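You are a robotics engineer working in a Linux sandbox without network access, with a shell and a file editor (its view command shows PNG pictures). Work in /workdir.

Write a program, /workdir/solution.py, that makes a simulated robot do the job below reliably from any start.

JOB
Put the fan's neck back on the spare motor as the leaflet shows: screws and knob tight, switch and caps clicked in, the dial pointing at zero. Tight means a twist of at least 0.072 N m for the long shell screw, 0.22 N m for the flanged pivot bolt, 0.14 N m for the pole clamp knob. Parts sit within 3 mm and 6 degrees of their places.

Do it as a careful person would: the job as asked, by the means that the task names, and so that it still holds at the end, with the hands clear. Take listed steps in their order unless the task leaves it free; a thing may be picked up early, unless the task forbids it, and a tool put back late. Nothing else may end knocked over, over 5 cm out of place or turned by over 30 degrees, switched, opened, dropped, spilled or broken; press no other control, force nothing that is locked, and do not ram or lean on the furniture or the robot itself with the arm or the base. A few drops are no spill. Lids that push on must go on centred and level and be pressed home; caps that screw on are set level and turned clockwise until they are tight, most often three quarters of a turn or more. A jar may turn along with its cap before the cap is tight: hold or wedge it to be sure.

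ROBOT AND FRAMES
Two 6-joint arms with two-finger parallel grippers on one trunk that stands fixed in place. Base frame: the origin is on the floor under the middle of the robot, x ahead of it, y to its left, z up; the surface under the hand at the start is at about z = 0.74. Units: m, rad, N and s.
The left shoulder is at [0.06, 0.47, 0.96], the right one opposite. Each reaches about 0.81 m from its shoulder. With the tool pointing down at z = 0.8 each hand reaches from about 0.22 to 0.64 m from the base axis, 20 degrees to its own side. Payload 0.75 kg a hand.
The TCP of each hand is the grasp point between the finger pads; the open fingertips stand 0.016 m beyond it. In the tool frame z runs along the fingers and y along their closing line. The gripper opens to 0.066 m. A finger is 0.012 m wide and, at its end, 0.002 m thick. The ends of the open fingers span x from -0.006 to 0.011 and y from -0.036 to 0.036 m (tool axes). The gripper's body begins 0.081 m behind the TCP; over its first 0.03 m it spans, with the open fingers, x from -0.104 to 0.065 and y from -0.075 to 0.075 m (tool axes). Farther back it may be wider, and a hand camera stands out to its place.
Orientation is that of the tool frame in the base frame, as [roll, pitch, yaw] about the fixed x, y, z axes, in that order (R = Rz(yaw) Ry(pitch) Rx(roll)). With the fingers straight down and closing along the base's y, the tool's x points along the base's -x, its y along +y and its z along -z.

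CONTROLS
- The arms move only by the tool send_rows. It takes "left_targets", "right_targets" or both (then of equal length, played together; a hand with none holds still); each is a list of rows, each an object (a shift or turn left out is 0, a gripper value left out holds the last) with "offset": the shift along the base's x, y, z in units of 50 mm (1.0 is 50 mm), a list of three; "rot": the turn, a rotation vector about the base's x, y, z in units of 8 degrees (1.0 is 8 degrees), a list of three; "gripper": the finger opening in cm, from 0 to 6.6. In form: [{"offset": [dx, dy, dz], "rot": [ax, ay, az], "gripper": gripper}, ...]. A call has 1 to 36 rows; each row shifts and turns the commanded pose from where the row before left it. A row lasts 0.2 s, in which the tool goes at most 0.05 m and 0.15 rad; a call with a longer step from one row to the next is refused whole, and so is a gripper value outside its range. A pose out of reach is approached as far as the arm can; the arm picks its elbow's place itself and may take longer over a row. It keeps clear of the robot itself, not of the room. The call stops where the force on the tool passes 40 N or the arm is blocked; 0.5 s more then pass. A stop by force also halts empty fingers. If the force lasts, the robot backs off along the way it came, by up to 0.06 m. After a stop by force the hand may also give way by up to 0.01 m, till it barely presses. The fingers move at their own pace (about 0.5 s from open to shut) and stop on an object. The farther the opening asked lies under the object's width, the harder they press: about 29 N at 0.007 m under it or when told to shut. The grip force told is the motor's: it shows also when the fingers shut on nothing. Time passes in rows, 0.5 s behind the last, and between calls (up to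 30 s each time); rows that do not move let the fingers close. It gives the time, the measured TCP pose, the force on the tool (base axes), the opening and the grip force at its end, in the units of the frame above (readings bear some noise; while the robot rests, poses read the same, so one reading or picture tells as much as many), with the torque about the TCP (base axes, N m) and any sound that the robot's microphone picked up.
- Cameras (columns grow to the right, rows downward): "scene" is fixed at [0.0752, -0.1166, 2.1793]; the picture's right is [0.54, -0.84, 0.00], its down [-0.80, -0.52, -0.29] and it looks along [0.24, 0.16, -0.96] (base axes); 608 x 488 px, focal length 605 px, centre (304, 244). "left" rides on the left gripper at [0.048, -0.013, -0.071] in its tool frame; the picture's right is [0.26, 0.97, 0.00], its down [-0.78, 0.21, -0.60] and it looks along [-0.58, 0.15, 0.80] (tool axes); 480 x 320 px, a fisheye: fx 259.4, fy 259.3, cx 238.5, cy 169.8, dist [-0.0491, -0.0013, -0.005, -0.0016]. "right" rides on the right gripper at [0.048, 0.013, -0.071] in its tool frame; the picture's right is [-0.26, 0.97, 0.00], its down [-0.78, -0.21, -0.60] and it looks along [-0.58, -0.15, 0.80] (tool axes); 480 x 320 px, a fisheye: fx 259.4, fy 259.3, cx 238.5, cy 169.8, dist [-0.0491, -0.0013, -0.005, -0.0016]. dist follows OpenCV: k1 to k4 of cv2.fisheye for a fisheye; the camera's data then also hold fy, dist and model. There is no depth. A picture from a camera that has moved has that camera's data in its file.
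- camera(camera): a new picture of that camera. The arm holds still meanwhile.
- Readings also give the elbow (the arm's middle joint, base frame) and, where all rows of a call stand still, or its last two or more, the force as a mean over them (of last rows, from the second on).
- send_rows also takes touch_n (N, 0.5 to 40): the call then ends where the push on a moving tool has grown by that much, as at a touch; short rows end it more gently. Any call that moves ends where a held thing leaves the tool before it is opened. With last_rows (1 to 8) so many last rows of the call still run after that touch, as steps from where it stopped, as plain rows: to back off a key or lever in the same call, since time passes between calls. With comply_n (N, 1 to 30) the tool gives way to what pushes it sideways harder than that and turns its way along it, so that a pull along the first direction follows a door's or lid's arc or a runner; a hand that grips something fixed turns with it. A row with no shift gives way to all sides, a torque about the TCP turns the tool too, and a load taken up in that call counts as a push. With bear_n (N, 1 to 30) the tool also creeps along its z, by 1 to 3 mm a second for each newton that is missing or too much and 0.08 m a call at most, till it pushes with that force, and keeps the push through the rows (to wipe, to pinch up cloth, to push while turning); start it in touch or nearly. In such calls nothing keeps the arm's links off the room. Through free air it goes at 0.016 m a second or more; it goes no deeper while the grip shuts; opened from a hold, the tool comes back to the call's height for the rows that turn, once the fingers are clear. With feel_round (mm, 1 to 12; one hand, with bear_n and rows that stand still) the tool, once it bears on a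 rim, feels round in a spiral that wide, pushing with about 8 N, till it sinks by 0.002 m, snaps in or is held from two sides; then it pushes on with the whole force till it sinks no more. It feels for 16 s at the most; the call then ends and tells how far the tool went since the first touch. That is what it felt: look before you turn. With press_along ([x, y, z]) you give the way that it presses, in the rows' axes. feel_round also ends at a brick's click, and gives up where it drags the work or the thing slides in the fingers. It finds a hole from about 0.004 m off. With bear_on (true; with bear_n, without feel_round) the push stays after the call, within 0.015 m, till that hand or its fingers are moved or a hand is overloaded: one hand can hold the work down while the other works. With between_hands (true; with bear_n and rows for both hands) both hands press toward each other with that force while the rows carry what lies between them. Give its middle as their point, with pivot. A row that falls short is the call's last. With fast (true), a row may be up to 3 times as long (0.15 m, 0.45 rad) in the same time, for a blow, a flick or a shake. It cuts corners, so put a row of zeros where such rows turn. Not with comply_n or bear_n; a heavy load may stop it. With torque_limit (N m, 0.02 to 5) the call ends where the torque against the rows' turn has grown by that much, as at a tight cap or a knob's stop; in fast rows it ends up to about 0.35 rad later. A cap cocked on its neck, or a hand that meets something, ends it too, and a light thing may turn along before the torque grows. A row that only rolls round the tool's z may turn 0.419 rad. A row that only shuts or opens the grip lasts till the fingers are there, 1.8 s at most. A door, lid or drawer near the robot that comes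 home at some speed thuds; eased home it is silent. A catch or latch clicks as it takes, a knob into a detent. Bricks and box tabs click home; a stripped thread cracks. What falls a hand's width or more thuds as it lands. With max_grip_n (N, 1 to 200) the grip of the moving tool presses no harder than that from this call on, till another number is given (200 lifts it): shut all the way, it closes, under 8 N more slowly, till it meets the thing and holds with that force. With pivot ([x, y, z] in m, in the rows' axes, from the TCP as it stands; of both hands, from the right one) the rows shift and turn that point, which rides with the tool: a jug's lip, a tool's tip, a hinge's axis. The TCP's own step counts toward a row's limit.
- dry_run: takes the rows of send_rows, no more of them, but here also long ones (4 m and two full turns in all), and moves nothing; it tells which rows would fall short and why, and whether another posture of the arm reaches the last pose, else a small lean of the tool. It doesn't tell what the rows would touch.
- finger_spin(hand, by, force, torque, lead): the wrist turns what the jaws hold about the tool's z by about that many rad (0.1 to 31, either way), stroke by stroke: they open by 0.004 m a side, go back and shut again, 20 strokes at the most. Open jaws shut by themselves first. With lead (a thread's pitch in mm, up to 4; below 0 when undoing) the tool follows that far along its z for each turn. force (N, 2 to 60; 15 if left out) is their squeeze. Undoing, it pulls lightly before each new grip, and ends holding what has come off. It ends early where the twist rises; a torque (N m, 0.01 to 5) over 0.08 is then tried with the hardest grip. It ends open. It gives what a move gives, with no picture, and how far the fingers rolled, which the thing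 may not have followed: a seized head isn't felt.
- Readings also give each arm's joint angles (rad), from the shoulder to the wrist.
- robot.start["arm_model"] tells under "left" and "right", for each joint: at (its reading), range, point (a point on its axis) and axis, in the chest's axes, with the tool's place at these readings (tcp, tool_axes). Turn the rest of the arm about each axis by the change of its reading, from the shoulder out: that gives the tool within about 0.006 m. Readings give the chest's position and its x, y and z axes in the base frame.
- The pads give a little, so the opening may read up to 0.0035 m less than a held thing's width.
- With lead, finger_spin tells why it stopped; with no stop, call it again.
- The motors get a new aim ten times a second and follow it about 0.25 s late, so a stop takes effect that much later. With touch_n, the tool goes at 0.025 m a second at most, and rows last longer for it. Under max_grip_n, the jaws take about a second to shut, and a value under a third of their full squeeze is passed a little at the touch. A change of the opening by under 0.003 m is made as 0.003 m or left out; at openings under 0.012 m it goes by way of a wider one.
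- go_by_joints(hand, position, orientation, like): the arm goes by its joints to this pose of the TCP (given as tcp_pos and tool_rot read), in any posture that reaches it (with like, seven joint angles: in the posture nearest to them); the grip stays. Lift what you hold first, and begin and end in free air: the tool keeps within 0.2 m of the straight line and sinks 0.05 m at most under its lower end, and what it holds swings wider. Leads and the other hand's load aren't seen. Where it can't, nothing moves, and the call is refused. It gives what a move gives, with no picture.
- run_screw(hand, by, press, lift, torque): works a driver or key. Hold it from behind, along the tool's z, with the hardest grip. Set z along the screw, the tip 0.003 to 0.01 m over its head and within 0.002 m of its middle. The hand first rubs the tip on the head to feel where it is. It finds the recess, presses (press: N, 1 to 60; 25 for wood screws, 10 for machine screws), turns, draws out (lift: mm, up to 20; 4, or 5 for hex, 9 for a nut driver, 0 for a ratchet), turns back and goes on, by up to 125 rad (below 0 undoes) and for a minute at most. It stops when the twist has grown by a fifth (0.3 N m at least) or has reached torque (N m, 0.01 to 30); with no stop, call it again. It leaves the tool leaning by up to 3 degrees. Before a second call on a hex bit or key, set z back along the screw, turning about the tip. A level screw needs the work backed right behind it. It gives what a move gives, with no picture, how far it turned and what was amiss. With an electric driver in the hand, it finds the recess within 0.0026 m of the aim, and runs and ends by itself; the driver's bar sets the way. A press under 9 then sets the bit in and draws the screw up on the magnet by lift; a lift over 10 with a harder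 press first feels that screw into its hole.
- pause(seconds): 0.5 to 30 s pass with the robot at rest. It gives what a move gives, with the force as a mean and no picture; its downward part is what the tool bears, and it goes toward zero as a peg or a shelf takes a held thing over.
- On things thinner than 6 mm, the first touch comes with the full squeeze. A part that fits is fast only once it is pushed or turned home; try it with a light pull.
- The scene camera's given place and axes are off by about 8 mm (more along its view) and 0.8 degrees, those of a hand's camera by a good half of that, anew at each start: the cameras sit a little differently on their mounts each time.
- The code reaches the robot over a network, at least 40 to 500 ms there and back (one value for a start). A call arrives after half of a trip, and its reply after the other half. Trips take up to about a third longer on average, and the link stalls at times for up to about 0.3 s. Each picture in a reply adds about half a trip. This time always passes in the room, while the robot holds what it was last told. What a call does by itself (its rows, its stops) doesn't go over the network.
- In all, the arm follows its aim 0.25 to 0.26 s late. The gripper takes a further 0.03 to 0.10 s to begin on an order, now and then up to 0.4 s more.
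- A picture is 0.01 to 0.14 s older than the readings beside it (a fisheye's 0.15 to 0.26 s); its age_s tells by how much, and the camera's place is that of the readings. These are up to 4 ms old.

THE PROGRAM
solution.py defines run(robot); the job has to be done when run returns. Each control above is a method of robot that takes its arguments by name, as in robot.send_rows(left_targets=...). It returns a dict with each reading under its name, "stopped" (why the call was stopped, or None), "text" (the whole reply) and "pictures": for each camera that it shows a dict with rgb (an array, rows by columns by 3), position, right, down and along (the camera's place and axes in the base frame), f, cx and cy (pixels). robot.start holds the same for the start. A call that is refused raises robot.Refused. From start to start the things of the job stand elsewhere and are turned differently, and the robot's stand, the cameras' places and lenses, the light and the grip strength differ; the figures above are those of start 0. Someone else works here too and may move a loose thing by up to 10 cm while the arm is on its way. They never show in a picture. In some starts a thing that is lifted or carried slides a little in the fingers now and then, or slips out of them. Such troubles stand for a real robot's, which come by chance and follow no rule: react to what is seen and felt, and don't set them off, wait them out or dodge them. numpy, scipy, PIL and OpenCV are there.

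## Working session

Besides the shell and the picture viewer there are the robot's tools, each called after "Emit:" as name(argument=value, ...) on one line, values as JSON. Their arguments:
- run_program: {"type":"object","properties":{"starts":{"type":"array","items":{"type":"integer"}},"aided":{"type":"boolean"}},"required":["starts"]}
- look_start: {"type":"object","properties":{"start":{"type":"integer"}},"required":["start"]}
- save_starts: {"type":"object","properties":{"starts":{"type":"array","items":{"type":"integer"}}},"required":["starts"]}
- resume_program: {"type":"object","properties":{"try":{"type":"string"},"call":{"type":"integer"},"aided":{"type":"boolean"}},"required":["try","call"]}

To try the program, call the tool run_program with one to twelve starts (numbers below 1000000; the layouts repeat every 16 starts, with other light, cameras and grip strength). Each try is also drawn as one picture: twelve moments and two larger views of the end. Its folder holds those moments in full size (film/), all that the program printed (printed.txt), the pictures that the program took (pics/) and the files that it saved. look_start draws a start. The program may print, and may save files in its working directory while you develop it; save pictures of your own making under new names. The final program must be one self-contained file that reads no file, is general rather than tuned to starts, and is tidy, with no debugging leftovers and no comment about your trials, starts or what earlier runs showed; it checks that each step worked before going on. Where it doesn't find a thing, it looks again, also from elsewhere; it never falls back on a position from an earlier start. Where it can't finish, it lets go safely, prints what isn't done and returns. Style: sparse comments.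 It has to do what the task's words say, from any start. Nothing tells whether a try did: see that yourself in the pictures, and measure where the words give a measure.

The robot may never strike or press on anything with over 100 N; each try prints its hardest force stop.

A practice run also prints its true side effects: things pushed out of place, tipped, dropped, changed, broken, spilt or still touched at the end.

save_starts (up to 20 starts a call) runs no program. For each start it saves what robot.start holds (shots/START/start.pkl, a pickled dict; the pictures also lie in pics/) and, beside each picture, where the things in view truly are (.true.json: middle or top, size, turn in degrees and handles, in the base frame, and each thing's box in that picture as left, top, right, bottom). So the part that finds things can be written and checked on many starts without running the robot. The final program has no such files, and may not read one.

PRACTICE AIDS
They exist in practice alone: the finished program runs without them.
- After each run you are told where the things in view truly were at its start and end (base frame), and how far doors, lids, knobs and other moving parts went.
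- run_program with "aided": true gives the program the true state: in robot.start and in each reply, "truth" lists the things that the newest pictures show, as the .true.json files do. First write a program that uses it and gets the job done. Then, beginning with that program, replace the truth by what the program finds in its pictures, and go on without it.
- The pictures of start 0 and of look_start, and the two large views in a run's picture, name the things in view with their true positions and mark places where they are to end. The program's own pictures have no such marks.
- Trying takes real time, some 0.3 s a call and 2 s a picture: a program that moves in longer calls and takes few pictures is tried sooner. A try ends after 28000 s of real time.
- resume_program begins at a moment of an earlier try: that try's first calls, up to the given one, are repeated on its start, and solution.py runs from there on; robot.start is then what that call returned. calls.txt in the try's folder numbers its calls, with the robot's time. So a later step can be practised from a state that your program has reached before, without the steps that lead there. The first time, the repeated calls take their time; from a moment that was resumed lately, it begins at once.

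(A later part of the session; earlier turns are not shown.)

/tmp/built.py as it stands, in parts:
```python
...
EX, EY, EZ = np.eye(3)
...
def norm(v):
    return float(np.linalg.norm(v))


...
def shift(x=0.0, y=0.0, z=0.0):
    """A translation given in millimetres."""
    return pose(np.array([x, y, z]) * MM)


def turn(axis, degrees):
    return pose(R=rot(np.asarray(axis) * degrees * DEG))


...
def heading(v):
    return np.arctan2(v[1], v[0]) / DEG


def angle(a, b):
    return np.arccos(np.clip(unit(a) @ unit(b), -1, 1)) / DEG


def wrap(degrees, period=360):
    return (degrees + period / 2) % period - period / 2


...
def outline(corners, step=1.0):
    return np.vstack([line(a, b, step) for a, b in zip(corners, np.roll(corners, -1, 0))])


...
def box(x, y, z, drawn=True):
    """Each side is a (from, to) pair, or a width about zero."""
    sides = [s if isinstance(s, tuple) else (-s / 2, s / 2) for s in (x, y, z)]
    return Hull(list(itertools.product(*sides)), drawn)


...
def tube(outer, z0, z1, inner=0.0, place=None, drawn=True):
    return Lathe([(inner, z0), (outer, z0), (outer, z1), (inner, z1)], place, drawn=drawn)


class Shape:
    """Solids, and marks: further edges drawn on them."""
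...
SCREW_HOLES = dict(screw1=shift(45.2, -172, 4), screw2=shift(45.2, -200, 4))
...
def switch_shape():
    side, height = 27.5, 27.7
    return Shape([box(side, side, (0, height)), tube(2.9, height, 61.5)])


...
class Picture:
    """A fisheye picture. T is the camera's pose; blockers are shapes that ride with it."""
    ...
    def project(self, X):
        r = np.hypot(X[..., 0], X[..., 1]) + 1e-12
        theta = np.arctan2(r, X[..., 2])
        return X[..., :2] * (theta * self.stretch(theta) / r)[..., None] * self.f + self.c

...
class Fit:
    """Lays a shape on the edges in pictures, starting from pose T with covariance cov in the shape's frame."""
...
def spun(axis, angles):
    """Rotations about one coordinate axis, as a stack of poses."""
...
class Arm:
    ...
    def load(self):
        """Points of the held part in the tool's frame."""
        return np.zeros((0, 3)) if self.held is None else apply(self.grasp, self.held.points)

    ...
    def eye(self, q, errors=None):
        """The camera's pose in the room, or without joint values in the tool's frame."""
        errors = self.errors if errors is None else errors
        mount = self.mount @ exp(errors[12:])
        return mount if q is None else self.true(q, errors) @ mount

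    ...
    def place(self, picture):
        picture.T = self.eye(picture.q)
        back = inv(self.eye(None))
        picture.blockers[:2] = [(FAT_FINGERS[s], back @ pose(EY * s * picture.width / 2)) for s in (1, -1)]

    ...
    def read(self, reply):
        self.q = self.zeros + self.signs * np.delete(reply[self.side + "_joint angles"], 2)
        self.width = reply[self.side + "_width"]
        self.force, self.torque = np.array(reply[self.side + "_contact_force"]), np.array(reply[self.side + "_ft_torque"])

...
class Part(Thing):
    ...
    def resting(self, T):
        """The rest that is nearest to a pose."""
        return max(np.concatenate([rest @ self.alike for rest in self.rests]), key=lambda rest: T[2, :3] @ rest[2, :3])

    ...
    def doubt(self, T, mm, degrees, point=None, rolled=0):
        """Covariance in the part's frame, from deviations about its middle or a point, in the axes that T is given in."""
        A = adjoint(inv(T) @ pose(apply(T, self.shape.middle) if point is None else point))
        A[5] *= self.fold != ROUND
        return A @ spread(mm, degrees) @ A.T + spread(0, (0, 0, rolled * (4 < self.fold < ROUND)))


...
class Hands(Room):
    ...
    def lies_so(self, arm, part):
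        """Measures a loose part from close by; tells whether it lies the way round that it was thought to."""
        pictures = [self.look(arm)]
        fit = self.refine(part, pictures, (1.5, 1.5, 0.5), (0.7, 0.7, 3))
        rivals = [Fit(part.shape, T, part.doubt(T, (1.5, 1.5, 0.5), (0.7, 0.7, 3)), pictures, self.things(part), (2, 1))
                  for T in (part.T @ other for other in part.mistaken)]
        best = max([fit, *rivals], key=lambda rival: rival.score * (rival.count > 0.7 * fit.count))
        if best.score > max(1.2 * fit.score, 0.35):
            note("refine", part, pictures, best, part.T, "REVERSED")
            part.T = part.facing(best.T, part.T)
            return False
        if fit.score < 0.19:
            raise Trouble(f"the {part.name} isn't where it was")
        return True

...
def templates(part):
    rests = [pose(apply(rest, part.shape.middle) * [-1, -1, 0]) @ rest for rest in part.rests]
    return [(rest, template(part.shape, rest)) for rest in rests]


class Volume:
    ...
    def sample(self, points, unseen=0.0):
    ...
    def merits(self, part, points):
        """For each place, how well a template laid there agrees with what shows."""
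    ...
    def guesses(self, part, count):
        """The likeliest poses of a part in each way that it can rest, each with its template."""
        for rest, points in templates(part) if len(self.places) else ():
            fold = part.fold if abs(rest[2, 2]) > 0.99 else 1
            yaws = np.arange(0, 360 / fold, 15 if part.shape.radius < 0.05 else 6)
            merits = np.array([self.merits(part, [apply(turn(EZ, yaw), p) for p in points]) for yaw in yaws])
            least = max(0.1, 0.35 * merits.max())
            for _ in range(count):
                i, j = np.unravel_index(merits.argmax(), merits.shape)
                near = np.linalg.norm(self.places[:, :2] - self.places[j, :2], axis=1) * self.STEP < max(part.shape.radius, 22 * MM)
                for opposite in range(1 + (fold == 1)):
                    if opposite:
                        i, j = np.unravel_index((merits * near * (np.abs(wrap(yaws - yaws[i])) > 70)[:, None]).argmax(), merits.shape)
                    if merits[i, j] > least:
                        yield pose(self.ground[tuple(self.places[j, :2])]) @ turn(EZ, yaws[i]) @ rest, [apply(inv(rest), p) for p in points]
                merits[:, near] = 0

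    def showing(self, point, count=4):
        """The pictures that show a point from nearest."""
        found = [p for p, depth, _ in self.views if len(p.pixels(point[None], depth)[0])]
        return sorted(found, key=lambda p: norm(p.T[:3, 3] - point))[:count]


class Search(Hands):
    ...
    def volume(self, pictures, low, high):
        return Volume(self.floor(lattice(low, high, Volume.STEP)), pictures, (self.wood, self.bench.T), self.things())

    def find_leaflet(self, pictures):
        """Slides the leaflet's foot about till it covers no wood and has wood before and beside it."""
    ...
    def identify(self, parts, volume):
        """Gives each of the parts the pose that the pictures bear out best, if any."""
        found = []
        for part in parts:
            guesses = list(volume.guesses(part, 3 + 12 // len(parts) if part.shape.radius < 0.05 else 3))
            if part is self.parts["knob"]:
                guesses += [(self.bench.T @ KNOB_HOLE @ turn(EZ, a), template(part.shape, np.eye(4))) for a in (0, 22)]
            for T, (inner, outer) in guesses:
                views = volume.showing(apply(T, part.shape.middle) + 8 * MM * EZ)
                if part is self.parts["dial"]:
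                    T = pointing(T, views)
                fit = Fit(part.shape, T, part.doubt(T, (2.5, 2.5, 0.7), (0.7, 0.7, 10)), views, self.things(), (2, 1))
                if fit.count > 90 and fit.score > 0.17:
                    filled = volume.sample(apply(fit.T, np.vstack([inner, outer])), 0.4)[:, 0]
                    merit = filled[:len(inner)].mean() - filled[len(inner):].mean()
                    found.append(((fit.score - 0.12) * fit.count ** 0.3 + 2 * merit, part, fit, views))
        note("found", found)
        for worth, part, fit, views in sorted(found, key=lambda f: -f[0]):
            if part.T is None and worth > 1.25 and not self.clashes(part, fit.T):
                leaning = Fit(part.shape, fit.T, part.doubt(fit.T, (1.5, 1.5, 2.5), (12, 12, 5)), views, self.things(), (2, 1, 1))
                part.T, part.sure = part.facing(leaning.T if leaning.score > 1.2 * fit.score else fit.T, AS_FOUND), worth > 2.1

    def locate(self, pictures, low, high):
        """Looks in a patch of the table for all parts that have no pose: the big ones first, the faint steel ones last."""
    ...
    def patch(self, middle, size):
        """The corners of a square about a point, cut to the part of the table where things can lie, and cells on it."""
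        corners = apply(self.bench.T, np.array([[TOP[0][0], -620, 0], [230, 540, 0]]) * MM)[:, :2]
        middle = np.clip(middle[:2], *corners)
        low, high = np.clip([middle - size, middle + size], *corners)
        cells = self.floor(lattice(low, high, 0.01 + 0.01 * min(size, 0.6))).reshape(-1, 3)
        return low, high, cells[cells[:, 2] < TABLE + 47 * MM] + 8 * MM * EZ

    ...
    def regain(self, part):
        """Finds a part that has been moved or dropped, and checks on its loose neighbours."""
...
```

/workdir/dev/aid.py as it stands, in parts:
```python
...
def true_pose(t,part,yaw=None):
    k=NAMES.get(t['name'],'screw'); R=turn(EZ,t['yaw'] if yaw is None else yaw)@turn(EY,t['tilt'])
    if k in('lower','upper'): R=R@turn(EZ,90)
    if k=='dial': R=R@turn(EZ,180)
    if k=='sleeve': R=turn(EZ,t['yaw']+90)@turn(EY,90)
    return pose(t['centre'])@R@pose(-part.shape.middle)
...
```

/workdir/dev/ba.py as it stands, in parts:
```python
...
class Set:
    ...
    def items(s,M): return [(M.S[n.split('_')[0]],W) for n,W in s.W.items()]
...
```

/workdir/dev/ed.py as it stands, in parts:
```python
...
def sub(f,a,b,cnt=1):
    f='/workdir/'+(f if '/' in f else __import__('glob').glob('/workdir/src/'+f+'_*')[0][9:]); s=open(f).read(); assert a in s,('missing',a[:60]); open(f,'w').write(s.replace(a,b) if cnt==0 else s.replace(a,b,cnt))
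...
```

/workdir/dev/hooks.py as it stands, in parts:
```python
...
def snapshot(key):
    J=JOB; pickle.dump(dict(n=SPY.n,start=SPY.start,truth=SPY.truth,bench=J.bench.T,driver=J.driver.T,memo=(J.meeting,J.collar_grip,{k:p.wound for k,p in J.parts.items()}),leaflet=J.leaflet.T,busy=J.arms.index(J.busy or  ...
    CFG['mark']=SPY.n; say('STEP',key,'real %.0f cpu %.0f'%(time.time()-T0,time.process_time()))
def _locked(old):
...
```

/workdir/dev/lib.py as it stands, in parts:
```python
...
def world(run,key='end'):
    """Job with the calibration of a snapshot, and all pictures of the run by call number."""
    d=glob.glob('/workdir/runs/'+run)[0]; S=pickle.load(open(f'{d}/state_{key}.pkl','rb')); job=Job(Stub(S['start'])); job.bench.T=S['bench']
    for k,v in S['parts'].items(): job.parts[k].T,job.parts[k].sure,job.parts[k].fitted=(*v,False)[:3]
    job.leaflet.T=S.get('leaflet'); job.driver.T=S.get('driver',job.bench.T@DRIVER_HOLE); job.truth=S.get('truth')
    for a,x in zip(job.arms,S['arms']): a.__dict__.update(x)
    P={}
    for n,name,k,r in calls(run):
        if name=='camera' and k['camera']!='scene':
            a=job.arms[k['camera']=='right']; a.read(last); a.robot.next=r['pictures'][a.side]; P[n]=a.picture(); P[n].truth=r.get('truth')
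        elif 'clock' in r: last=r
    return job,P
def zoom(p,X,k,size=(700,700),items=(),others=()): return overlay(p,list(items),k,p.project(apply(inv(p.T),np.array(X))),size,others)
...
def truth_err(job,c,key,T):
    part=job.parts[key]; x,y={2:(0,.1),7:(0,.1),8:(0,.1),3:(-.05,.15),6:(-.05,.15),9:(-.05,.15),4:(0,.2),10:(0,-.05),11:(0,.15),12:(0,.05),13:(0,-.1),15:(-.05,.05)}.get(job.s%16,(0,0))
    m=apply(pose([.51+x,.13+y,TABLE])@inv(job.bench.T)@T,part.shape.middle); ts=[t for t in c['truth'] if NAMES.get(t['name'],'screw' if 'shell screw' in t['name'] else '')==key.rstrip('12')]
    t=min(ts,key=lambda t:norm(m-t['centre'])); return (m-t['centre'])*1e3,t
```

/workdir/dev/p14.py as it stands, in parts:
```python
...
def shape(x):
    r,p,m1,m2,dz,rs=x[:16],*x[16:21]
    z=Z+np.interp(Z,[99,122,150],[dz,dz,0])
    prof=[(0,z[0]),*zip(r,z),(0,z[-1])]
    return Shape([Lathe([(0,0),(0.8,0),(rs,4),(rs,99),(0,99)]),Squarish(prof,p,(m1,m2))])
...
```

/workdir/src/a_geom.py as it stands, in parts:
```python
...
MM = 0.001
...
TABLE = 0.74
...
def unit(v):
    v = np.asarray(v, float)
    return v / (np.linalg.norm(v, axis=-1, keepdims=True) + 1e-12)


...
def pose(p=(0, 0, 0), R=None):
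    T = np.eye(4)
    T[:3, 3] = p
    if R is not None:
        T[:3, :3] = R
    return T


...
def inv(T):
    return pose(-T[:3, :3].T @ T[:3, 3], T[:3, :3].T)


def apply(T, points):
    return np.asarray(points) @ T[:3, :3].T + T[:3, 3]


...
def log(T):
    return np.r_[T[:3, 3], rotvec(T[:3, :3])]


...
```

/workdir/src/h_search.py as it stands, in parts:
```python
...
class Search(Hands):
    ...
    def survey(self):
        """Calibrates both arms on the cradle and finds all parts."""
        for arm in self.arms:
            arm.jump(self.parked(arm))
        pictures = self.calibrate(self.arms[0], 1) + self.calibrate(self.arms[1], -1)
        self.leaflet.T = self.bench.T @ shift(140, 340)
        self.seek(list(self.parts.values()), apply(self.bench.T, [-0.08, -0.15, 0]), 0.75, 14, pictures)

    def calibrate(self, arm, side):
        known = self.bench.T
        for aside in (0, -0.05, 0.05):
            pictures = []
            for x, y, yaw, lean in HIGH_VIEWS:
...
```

View /workdir/v/a.png

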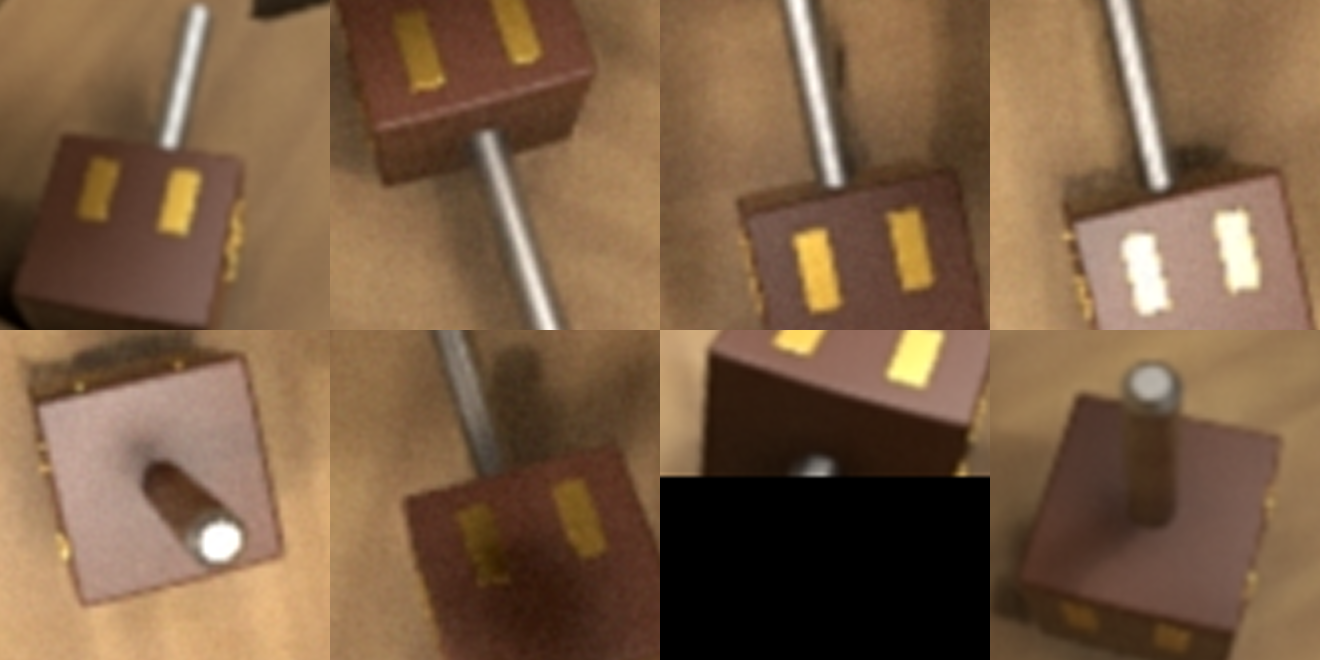

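```bash
cd /workdir/dev; export OMP_NUM_THREADS=1 OPENBLAS_NUM_THREADS=1; grep -n "^def outline\|^def circle\|^def line" -A6 ../src/a_geom.py; grep -n "^class Shape" -A32 ../src/a_geom.py; cat > x3.py <<'E'
from lib import *
import re
C=[]
for s in (144,145,147,151,152,156):
    run='039_start%d'%s; job,P=world(run); x,y={7:(0,.1),8:(0,.1),3:(-.05,.15),12:(0,.05)}.get(s%16,(0,0))
    ns=sorted({int(m) for m in re.findall(r'(?m)(\d+) \d+s refine switch',open(f'/workdir/runs/{run}/log.txt').read())})
    for n in ns:
        p=P[n]; p.arm.place(p); t=[t for t in p.truth if 'switch' in t['name']]
        if not t: continue
        t=t[0]; part=job.parts['switch']; T=job.bench.T@inv(pose([.51+x,.13+y,TABLE]))@true_pose(t,part)
        things=job.things(*job.parts.values())
        f=Fit(part.shape,T,part.doubt(T,(1.5,1.5,.5),(.7,.7,3)),[p],things,(2,1))
        C.append((s,n,dict(rgb=p.rgb,f=p.f[0],fy=p.f[1],cx=p.c[0],cy=p.c[1],dist=p.k,position=p.T[:3,3],right=p.T[:3,0],down=p.T[:3,1],along=p.T[:3,2]),[b[1] for b in p.blockers],f.T,job.bench.T)); print(s,n,t['tilt'],f.count,round(f.score,2))
pickle.dump(C,open('/workdir/cases/switch.pkl','wb'))
ims=[]
for s,n,d,b,T,B in C:
    p=Picture(d)
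    F=max(T@spun(2,np.arange(4)*np.pi/2),key=lambda F:unit(p.T[:3,3]-F[:3,3])@F[:3,0])
    if unit(p.T[:3,3]-F[:3,3])@F[:3,0]<.7: continue
    yy,zz=np.meshgrid(np.arange(-15,15,.2),np.arange(30,0,-.2)); X=np.stack([yy*0+13.75,yy,zz],-1)*MM
    ims.append(cv2.remap(p.rgb[:,:,::-1].copy(),p.project(apply(inv(p.T)@F,X)).astype('f4'),None,cv2.INTER_CUBIC))
m=np.mean(ims,0); g=m[...,1].astype(float); print('row',g[40:60].mean(0)[::3].round()); print('col',(g[:,38:48].mean(1)+g[:,102:112].mean(1))[::3].round())
cv2.imwrite('/workdir/v/a.png',np.hstack(ims[:7]+[m.astype('u1')]))
E
python x3.py | tr '\n' ';'
```

```text
113:def line(a, b, step=1.0):
114-    """Samples of an edge: rows of point and tangent."""
115-    a, b = np.array(a, float), np.array(b, float)
116-    n = max(1, round(norm(b - a) / step))
117-    s = (np.arange(n)[:, None] + 0.5) / n
118-    return np.hstack([(a + s * (b - a)) * MM, np.tile(unit(b - a), (n, 1))])
119-
--
121:def outline(corners, step=1.0):
122-    return np.vstack([line(a, b, step) for a, b in zip(corners, np.roll(corners, -1, 0))])
123-
124-
125:def circle(r, z, x=0.0, y=0.0):
126-    n = max(16, round(2 * np.pi * r))
127-    a = (np.arange(n) + 0.5) * 2 * np.pi / n
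128-    c, s, o = np.cos(a), np.sin(a), np.zeros(n)
129-    return np.stack([(x + r * c) * MM, (y + r * s) * MM, o + z * MM, -s, c, o], 1)
130-
131-
281:class Shape:
282-    """Solids, and marks: further edges drawn on them."""
283-
284-    def __init__(self, solids, marks=()):
285-        self.solids, self.marks = solids, list(marks)
286-        self.lows, self.highs = np.array([(s.corners.min(0), s.corners.max(0)) for s in solids]).transpose(1, 0, 2)
287-        self.low, self.high = self.lows.min(0), self.highs.max(0)
288-        self.middle = (self.low + self.high) / 2
289-        self.radius = norm(self.high - self.low) / 2
290-
291-    def hit(self, origin, rays):
292-        middles, sizes = (self.lows + self.highs) / 2 - origin, (self.highs - self.lows) / 2
293-        passing = np.maximum(middles @ rays.T, 0) ** 2 > (middles ** 2 - sizes ** 2).sum(1)[:, None]
294-        depth = np.full(len(rays), np.inf)
295-        for solid, ids in zip(self.solids, map(np.flatnonzero, passing)):
296-            if len(ids):
297-                depth[ids] = np.minimum(depth[ids], solid.hit(origin, rays[ids]))
298-        return depth
299-
300-    def distance(self, points):
301-        return np.min([s.distance(points) for s in self.solids], 0)
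302-
303-    def edges(self, eye):
304-        return np.vstack([s.edges(eye) for s in self.solids] + self.marks)
305-
306-    def __add__(self, other):
307-        return Shape(self.solids + other.solids, self.marks + other.marks)
144 200 90 203 0.35;144 226 90 251 0.45;144 231 90 259 0.38;144 261 90 267 0.41;144 265 90 239 0.34;144 269 90 254 0.4;144 287 90 204 0.68;144 302 90 236 0.45;144 305 90 255 0.62;144 326 0 240 0.53;144 330 0 264 0.59;144 333 0 263 0.36;144 352 90 208 0.06;144 371 90 216 0.1;144 392 90 227 0.11;144 397 90 101 0.09;144 419 0 244 0.48;144 422 0 239 0.42;145 167 0 266 0.52;147 175 90 268 0.47;147 196 90 278 0.37;147 199 90 185 0.55;151 142 90 245 0.49;151 160 90 255 0.55;151 163 90 223 0.65;152 171 90 243 0.5;152 200 90 251 0.43;152 203 90 237 0.64;156 149 90 177 0.42;156 170 90 245 0.46;156 173 90 187 0.67;row [102.  99.  83.  76.  76.  77.  78.  78.  78.  77.  77.  91. 119. 136. 140. 142. 143. 138. 119.  92.  80.  77.  77.  77.  77.  77.  77.  77.  78.  79.  78.  86. 111. 130. 134. 135. 134. 132. 117.  92.  78.  74.  73.;  73.  73.  73.  72.  69.  74.  81.];col [116. 115. 113. 117. 140. 157. 155. 155. 155. 165. 214. 266. 275. 272. 272. 272. 273. 274. 275. 275. 277. 279. 281. 283. 283. 284. 268. 215. 169. 160. 161. 162. 162. 163. 163. 163. 164. 164. 163. 164. 164. 166. 168.; 169. 169. 169. 168. 167. 165. 170.];
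```

View /workdir/v/a.png

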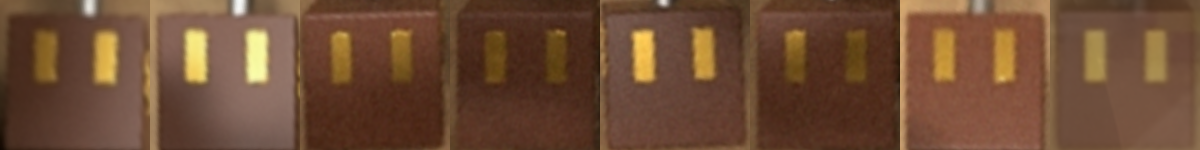

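```bash
cd /workdir/dev; export OMP_NUM_THREADS=1 OPENBLAS_NUM_THREADS=1; cat ed.py; PYTHONPATH=.:$PYTHONPATH python - <<'E'
from ed import *
sub('b','''    return Shape([box(side, side, (0, height)), tube(2.9, height, 61.5)])
''','''    tabs = [outline([apply(turn(EZ, a), [14.2, y + dy, z]) for dy, z in ((-2, 13.8), (2, 13.8), (2, 24), (-2, 24))])
            for a in range(0, 360, 90) for y in (-6, 6)]
    return Shape([box(side, side, (0, height)), tube(2.9, height, 61.5)], tabs)
''')
E
cat > x4.py <<'E'
from lib import *
job,_=world('038_start133'); part=job.parts['switch']; C=pickle.load(open('/workdir/cases/switch.pkl','rb'))
for s,n,d,b,T,B in C:
    if (s,n) in((144,352),(144,371),(144,392),(144,397)): continue
    p=Picture(d); out=[]
    for M in (np.eye(4),*part.mistaken):
        U=T@M
        if U[2,2]<-.5: continue
        f=Fit(part.shape,U,part.doubt(U,(1.5,1.5,.5),(.7,.7,3)),[p],[],(2,1)); out.append('%.2f/%d'%(f.score,f.count))
    print(s,n,*out)
E
python x4.py
```

```text
import re
def sub(f,a,b,cnt=1):
    f='/workdir/'+(f if '/' in f else __import__('glob').glob('/workdir/src/'+f+'_*')[0][9:]); s=open(f).read(); assert a in s,('missing',a[:60]); open(f,'w').write(s.replace(a,b) if cnt==0 else s.replace(a,b,cnt))
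def put(f,name,text):
    """Replaces the def/class of that name (at the indentation of text)."""
    f='/workdir/'+(f if '/' in f else __import__('glob').glob('/workdir/src/'+f+'_*')[0][9:]); s=open(f).read()
    m=re.search(r'^( *)(def|class) %s\b.*\n(?:(?:\1 .*)?\n)*'%name,s,re.M); assert m,name
    old=m.group(0); tail=old[len(old.rstrip('\n')):]
    open(f,'w').write(s[:m.start()]+(text.strip('\n')+tail if text.strip() else '')+s[m.end():])
144 200 0.40/282 0.23/300 0.23/292 0.31/272 0.26/286
144 226 0.42/352 0.24/378 0.24/364 0.27/363 0.27/357
144 231 0.47/354 0.30/359 0.31/341 0.36/324 0.32/329
144 261 0.40/370 0.22/364 0.22/350 0.29/337 0.25/336
144 265 0.42/333 0.31/322 0.32/335 0.36/318 0.34/310
144 269 0.39/351 0.22/351 0.22/337 0.26/327 0.24/320
144 287 0.70/278 0.35/305 0.36/299 0.44/315 0.46/294
144 302 0.41/330 0.32/320 0.30/337 0.41/313 0.37/306
144 305 0.64/333 0.43/388 0.41/372 0.60/299 0.46/383
144 326 0.52/290 0.34/315 0.33/324 0.38/325 0.41/309
144 330 0.52/304 0.38/334 0.34/316 0.40/314 0.43/326
144 333 0.33/307 0.24/335 0.28/320 0.24/328 0.24/326
144 419 0.46/292 0.30/326 0.32/318 0.30/322 0.30/326
144 422 0.39/292 0.25/306 0.24/312 0.28/315 0.30/291
145 167 0.53/333 0.32/347 0.32/335 0.43/306 0.38/300
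147 175 0.44/369 0.31/350 0.33/368 0.38/336 0.35/338
147 196 0.46/377 0.23/361 0.26/378 0.28/349 0.28/347
147 199 0.61/270 0.31/328 0.35/340 0.49/265 0.34/335
151 142 0.51/330 0.27/334 0.26/338 0.38/285 0.34/310
151 160 0.54/366 0.33/349 0.32/355 0.43/326 0.36/344
151 163 0.68/294 0.37/348 0.36/352 0.57/237 0.40/350
152 171 0.45/339 0.24/325 0.25/332 0.36/296 0.30/313
152 200 0.44/355 0.27/341 0.27/346 0.34/321 0.30/329
152 203 0.64/302 0.34/343 0.32/351 0.52/228 0.38/342
156 149 0.42/252 0.28/279 0.26/289 0.33/268 0.26/275
156 170 0.46/343 0.30/357 0.31/370 0.36/337 0.30/349
156 173 0.69/268 0.35/319 0.34/327 0.63/229 0.45/338
```

```bash
cd /workdir/dev; export OMP_NUM_THREADS=1 OPENBLAS_NUM_THREADS=1; PYTHONPATH=.:$PYTHONPATH python - <<'E'
from ed import *
sub('g','''                  for T in (part.T @ other for other in part.mistaken)]''','''                  for T in (part.T @ other for other in part.mistaken) if part.resting(T)[2, :3] @ T[2, :3] > 0.9]''')
sub('g','max(1.2 * fit.score, 0.35)','max(1.12 * fit.score, 0.35)')
E
cat > x5.py <<'E'
import lib
from lib import *
for s in sys.argv[1:]:
    job,P=world('039_start'+s); P=list(P.values()); part=job.parts['bolt']; part.T=None
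    for p in P: p.arm.place(p)
    t=[t for t in job.truth if 'bolt' in t['name']][0]; X=apply(job.bench.T@inv(pose([.51,.13,TABLE])),np.array(t['centre']))
    low,high,cells=job.patch(apply(job.bench.T,[-0.08,-0.15,0]),.75); V=job.volume(P,low,high)
    print(s,len(P),'views',[round(norm(p.T[:3,3]-X),2) for p in V.showing(X+8*MM*EZ,12)])
    k=np.linalg.norm(V.ground[tuple(V.places[:,:2].T)][:,:2]-X[:2],axis=1); print(' places near',(k<8*MM).sum())
    for rest,points in templates(part):
        m=np.array([V.merits(part,[apply(turn(EZ,y),p) for p in points]) for y in np.arange(0,360,15)]); print(' merit here',m[:,k<8*MM].max(initial=0),'max',m.max())
    def note(w,*a):
        if w=='found':
            for worth,p,fit,views in sorted(a[0],key=lambda f:-f[0])[:5]: print('  cand %.2f score %.2f n %d'%(worth,fit.score,fit.count),(apply(fit.T,p.shape.middle)-X)*1e3)
    lib.note=note; job.identify([part],V)
    ims=[zoom(p,X,3,(220,220)) for p in V.showing(X+8*MM*EZ,6)]; cv2.imwrite('/workdir/v/b%s.png'%s,np.hstack(ims))
E
python x5.py 165 181 149 197; python -c "
import cv2,numpy as np
L=[cv2.imread('/workdir/v/b%s.png'%s) for s in (165,181,149,197)]; w=max(i.shape[1] for i in L)
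cv2.imwrite('/workdir/v/a.png',np.vstack([np.pad(i,((0,0),(0,w-i.shape[1]),(0,0))) for i in L]))"
```

```text
165 36 views [0.18, 0.18, 0.23, 0.23, 0.23, 0.29, 0.35, 0.38, 0.38, 0.42, 0.42]
 places near 31
 merit here 0.2778800360094703 max 0.36242189526809915
 merit here 0.3081884363909355 max 0.43437815742527136
  cand 1.18 score 0.30 n 286 [268.37 435.7  -10.32]
  cand 0.94 score 0.18 n 277 [316.53 139.39  -2.36]
  cand 0.33 score 0.17 n 173 [360.68 122.96 -10.18]
181 34 views [0.19, 0.24, 0.24, 0.29, 0.3, 0.38, 0.39, 0.42, 0.44]
 places near 33
 merit here 0.253050352242454 max 0.3628320924124704
 merit here 0.26753644895746503 max 0.40126397126589697
  cand 0.93 score 0.19 n 305 [305.28 153.55 -10.61]
149 34 views [0.25, 0.25, 0.28, 0.29, 0.3, 0.38, 0.38, 0.41, 0.43]
 places near 33
 merit here 0.2882835926465358 max 0.37923765942009946
 merit here 0.332422219554701 max 0.3983290088854994
  cand 1.79 score 0.34 n 319 [ 0.03  0.05 -1.04]
197 24 views [0.17, 0.2, 0.24, 0.25, 0.3, 0.38, 0.39, 0.44]
 places near 33
 merit here 0.29032419947138705 max 0.357613908936445
 merit here 0.3486060219567596 max 0.3727357812003066
  cand 1.64 score 0.30 n 362 [ 0.89  0.67 -0.45]
  cand 0.77 score 0.18 n 454 [-0.53 -8.57  7.3 ]
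```

View /workdir/v/a.png

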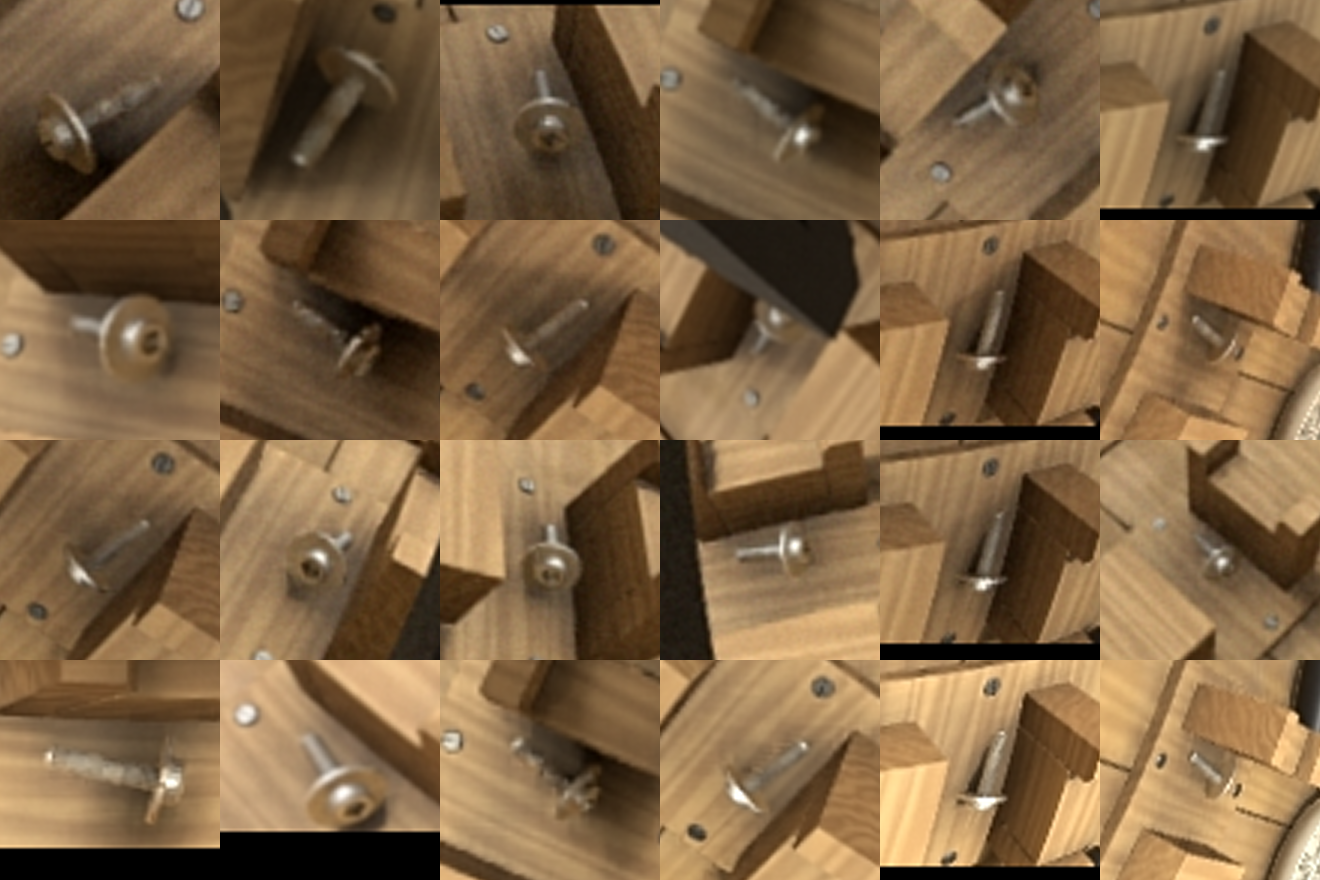

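```bash
cd /workdir/dev; export OMP_NUM_THREADS=1 OPENBLAS_NUM_THREADS=1; cat > x6.py <<'E'
import lib
from lib import *
for s in sys.argv[1:]:
    job,P=world('039_start'+s); P=list(P.values()); part=job.parts['bolt']; part.T=None
    for p in P: p.arm.place(p)
    t=[t for t in job.truth if 'bolt' in t['name']][0]; X=apply(job.bench.T@inv(pose([.51,.13,TABLE])),np.array(t['centre']))
    low,high,cells=job.patch(apply(job.bench.T,[-0.08,-0.15,0]),.75); V=job.volume(P,low,high)
    for i,(T,(inner,outer)) in enumerate(V.guesses(part,40)):
        m=apply(T,part.shape.middle)
        if norm(m-X)<.025:
            views=V.showing(m+8*MM*EZ); fit=Fit(part.shape,T,part.doubt(T,(2.5,2.5,.7),(.7,.7,10)),views,job.things(),(2,1))
            filled=V.sample(apply(fit.T,np.vstack([inner,outer])),.4)[:,0]; merit=filled[:len(inner)].mean()-filled[len(inner):].mean()
            print(s,i,(m-X)*1e3,'axis %.0f tilt %.0f'%(heading(T[:3,2]),angle(T[:3,2],EZ)),'score %.2f n %d merit %.2f'%(fit.score,fit.count,merit),(apply(fit.T,part.shape.middle)-X)*1e3,'%.0f'%heading(fit.T[:3,2]))
        elif i<12 and s==sys.argv[1]: print('   ',i,apply(inv(job.bench.T),m)*1e3)
    print(i)
E
python x6.py 165 181 149 197
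```

```text
    0 [185.9 135.1   6.9]
    1 [183.45 125.09   6.9 ]
    2 [228.45 125.33   6.9 ]
    3 [218.4  135.28   6.9 ]
    4 [144.23 442.38   6.9 ]
    5 [134.3  429.82   6.9 ]
    6 [ -32.45 -168.59    6.9 ]
    7 [ -39.92 -173.63    6.9 ]
    8 [138.97 489.85   6.9 ]
    9 [146.36 509.89   6.9 ]
    10 [-112.03 -246.53    6.9 ]
    11 [-112.04 -244.03    6.9 ]
165 16 [ 0.78  1.81 -0.85] axis -105 tilt 71 score 0.12 n 409 merit 0.23 [ 0.47  1.   -0.87] -106
165 17 [-9.21  4.31 -0.85] axis -30 tilt 71 score 0.15 n 308 merit 0.18 [-6.58  6.26 -1.31] -16
165 90 [-1.72 -5.68  6.9 ] axis 0 tilt 180 score 0.11 n 464 merit 0.23 [-0.67 -5.52  7.34] -42
118
181 30 [ 1.92  5.25 -0.85] axis -105 tilt 71 score 0.13 n 303 merit 0.09 [ 1.82 13.56 -1.48] -105
181 31 [ 9.42 -7.24 -0.85] axis 180 tilt 71 score 0.14 n 325 merit 0.21 [10.42 -5.61 -0.65] 171
181 98 [-0.57 -4.74  6.9 ] axis 0 tilt 180 score 0.12 n 366 merit 0.25 [-0.18 -5.59  6.65] -117
119
149 8 [-0.42  4.59 -0.85] axis -90 tilt 71 score 0.13 n 312 merit 0.18 [-2.17 13.32 -0.42] -62
149 9 [-0.42 -0.4  -0.85] axis 75 tilt 71 score 0.34 n 319 merit 0.27 [ 0.03  0.05 -1.04] 77
149 80 [-0.42 -2.9   6.9 ] axis 0 tilt 180 score 0.16 n 316 merit 0.21 [-0.56  3.36  7.23] 174
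117
197 8 [-0.78  0.31 -0.85] axis -90 tilt 71 score 0.11 n 386 merit 0.24 [-0.41 -2.89 -0.83] -101
197 9 [ 1.72  0.31 -0.85] axis 75 tilt 71 score 0.30 n 362 merit 0.30 [ 0.89  0.67 -0.45] 78
197 83 [-0.78 -4.69  6.9 ] axis 0 tilt 180 score 0.18 n 454 merit 0.20 [-0.53 -8.57  7.3 ] -175
119
```

```bash
cd /workdir/dev; export OMP_NUM_THREADS=1 OPENBLAS_NUM_THREADS=1; PYTHONPATH=.:$PYTHONPATH python - <<'E'
from ed import *
sub('h','''                for opposite in range(1 + (fold == 1)):
                    if opposite:
                        i, j = np.unravel_index((merits * near * (np.abs(wrap(yaws - yaws[i])) > 70)[:, None]).argmax(), merits.shape)
                    if merits[i, j] > least:
''','''                for yaw in yaws[i] + np.array([0, 180, 90, -90] if fold == 1 else [0]):
                    i, j = np.unravel_index((merits * near * (np.abs(wrap(yaws - yaw)) < 40)[:, None]).argmax(), merits.shape)
                    if merits[i, j] > least and near[j]:
''')
sub('h','3 + 12 // len(parts)','3 + 24 // len(parts)')
E
cat > x7.py <<'E'
# x7.py RUN... : locate all parts afresh from the survey's pictures
import lib
from lib import *
for run in sys.argv[1:]:
    d='/workdir/runs/'+run; key='ring' if os.path.exists(d+'/state_ring.pkl') else 'end'
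    job,P=world(run,key); n=pickle.load(open(f'{d}/state_{key}.pkl','rb'))['n']; P=[p for k,p in P.items() if k<=n][:int(os.environ.get('N',22))]
    for p in P: p.arm.place(p)
    for k,p in job.parts.items():
        if k not in SCREW_HOLES: p.T=None
    if job.leaflet.T is None: job.leaflet.T=job.bench.T@shift(140,340); job.find_leaflet(P)
    W={}
    def note(w,*a):
        if w=='found':
            for worth,p,fit,views in a[0]: W.setdefault(p.name,[]).append((worth,apply(fit.T,p.shape.middle)))
    lib.note=note; t0=time.process_time(); low,high,cells=job.patch(apply(job.bench.T,[-0.08,-0.15,0]),.75); job.locate(P,low,high); job.s=int(run.split('start')[1]); out=[]
    for k,p in job.parts.items():
        if k in SCREW_HOLES: continue
        if p.T is None: out.append(k+' MISSING'); continue
        e,t=truth_err(job,dict(truth=job.truth),k,p.T)
        best=max(w for w,m in W[p.name] if norm(m-apply(p.T,p.shape.middle))<.02); ghost=max([w for w,m in W[p.name] if norm(m-apply(p.T,p.shape.middle))>.02]+[0])
        if norm(e)>3 or k=='bolt': out.append('%s err %.0f worth %.2f next %.2f'%(k,norm(e),best,ghost))
    print(run,'cpu %.0f'%(time.process_time()-t0),*out,sep='; ',flush=True)
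E
(python x7.py 039_start{165,181,149,197,144} 021_start{32,33,34,35,36,37} > /tmp/o1 2>&1 &  python x7.py 021_start{38,39,40,41,42,43} 022_start{44,45,46,47} > /tmp/o2 2>&1; wait); cat /tmp/o1 /tmp/o2 | cut -c1-200
```

```text
039_start165; cpu 24; upper err 87 worth 4.38 next 2.53; bolt err 1 worth 1.56 next 0.90
039_start181; cpu 25; washer err 4 worth 2.99 next 0.00; bolt err 1 worth 1.35 next 0.65
039_start149; cpu 25; bolt err 1 worth 1.91 next 0.93
039_start197; cpu 35; bolt err 1 worth 1.40 next 0.77
039_start144; cpu 23; bolt err 1 worth 2.14 next 0.00
021_start32; cpu 27; bolt err 1 worth 2.33 next 1.13
021_start33; cpu 25; terminal err 7 worth 1.47 next 1.69; bolt err 0 worth 1.83 next 0.43
021_start34; cpu 25; bolt err 1 worth 1.80 next 1.09
021_start35; cpu 26; bolt err 1 worth 2.00 next 0.50
021_start36; cpu 24; upper err 136 worth 1.37 next 1.06; bolt err 1 worth 1.99 next 0.74
021_start37; cpu 26; bolt err 1 worth 1.44 next 1.14
021_start38; cpu 23; bolt err 1 worth 1.38 next 0.58
021_start39; cpu 26; bolt err 1 worth 4.02 next 0.95
021_start40; cpu 29; bolt err 0 worth 2.43 next 1.01
021_start41; cpu 27; bolt err 1 worth 2.09 next 0.00
021_start42; cpu 28; bolt err 1 worth 1.81 next 1.28
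021_start43; cpu 25; bolt err 0 worth 2.43 next 1.27
022_start44; cpu 26; bolt err 2 worth 1.90 next 0.74
022_start45; cpu 27; bolt err 1 worth 2.43 next 0.70
022_start46; cpu 27; bolt err 2 worth 1.90 next 1.09
022_start47; cpu 31; bolt err 1 worth 2.34 next 0.93
```

```bash
cd /workdir/dev; export OMP_NUM_THREADS=1 OPENBLAS_NUM_THREADS=1; PYTHONPATH=.:$PYTHONPATH python - <<'E'
from ed import *
sub('h','''0.75, 14, pictures)
''','''0.75, 14, pictures)
        for part in self.parts.values():
            if part.T is None:
                with contextlib.suppress(Trouble):
                    self.regain(part)
''')
E
cat g7.py g6.py g5.py; python g5.py 038 | cut -c1-330
```

```text
import sys,glob,re
for d in sorted(glob.glob('/workdir/runs/%s_start*'%sys.argv[1])):
    out=[d.split('start')[-1]]; step=''
    for l in open(d+'/log.txt'):
        m=re.search(r'STEP (\w+)',l)
        if m:
            step=m[1]
            if re.match('drive|turn_knob',step): out.append('| '+step[-6:])
        m=re.search(r'stroke q5 (\S+) w (\S+) Fz (\S+) (\S+) tw (\S+) (?:\[.*\]|None) (\S+) (.*)',l)
        if m and re.match('drive|turn_knob',step) and m[7].startswith('0 ') and len(m[7].split())>3: v=list(map(int,m[7].split())); out.append('%d/%d(%d)@%s'%(max(v[:-1]),v[-1],len(v)-2,m[6].split('.')[0]))
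    print(*out)
import pickle,sys,glob,re
import numpy as np
for d in sorted(glob.glob('/workdir/runs/%s_start*'%sys.argv[1])):
    S=pickle.load(open(d+'/state_end.pkl','rb')); L=open(d+'/log.txt').read()
    seg=L[L.find('STEP dial'):] if 'STEP dial' in L else ''
    print(d.split('start')[-1],'snap' if 'snap' in seg else '----',*['%s %s %s/%s;'%(t['name'][-8:],np.round(np.array(t['centre'])[2:]*1000,1),t['yaw'],t['tilt']) for t in S['truth'] if re.search(sys.argv[2],t['name'])])
# mishaps by step
import re,sys,glob
for f in sorted(sum((glob.glob('/workdir/runs/%s*/log.txt'%r) for r in sys.argv[1].split(',')),[])):
    out=[]
    for blk in (' STEP survey '+open(f).read()).split(' STEP ')[1:]:
        v=[m[0]+('slip' if 'left the tool' in m[1] else 'force' if 'force on' in m[1] else 'thud' if 'thud' in m[1] else 'moved' if 'where it was' in m[1] else m[1][8:34].replace(' ','_')) for m in re.findall(r'(\d+) \d+s ((?:TEXT .*(?:left the tool|force on|thud|crack|blocked)|TROUBLE (?!.*was stopped)|FAILED ).*)',blk)]
        if v and not re.search(sys.argv[2] if len(sys.argv)>2 else 'xx',blk.split()[0]): out.append(blk.split()[0]+':'+','.join(v[:5]))
    print(f.split('/')[3][9:],*out)
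128 ring:129slip switch:437something_is_in_the_hand's
129 bolt:932slip
131
133 switch:212the_switch_doesn't_lie_as_ bolt:1200the_pivot_bolt_can't_be_fo,1376the_pivot_bolt_can't_be_fo,1549the_pivot_bolt_can't_be_fo,1721the_pivot_bolt_can't_be_fo
135 switch:261something_is_in_the_hand's
136 switch:190the_switch_doesn't_lie_as_,240the_switch_doesn't_lie_as_ turn_screw2:770slip turn_bolt:1172slip dial:2134ial_the_dial_doesn't_go_in
138 switch:216the_switch_doesn't_lie_as_
139 terminal:203the_terminal_block_isn't_i knob:1168the_clamp_knob_doesn't_lie,1216the_clamp_knob_doesn't_lie
140 lower:161slip,164force,179the_pole_sleeve_doesn't_li,358the_pole_sleeve_can't_be_f
141 switch:186the_switch_doesn't_lie_as_ turn_bolt:954slip
142 switch:203the_switch_doesn't_lie_as_ bolt:972the_pivot_bolt_isn't_in_th turn_bolt:1188slip
143 ring:90the_tilt_ring_isn't_in_the turn_bolt:1023slip
```

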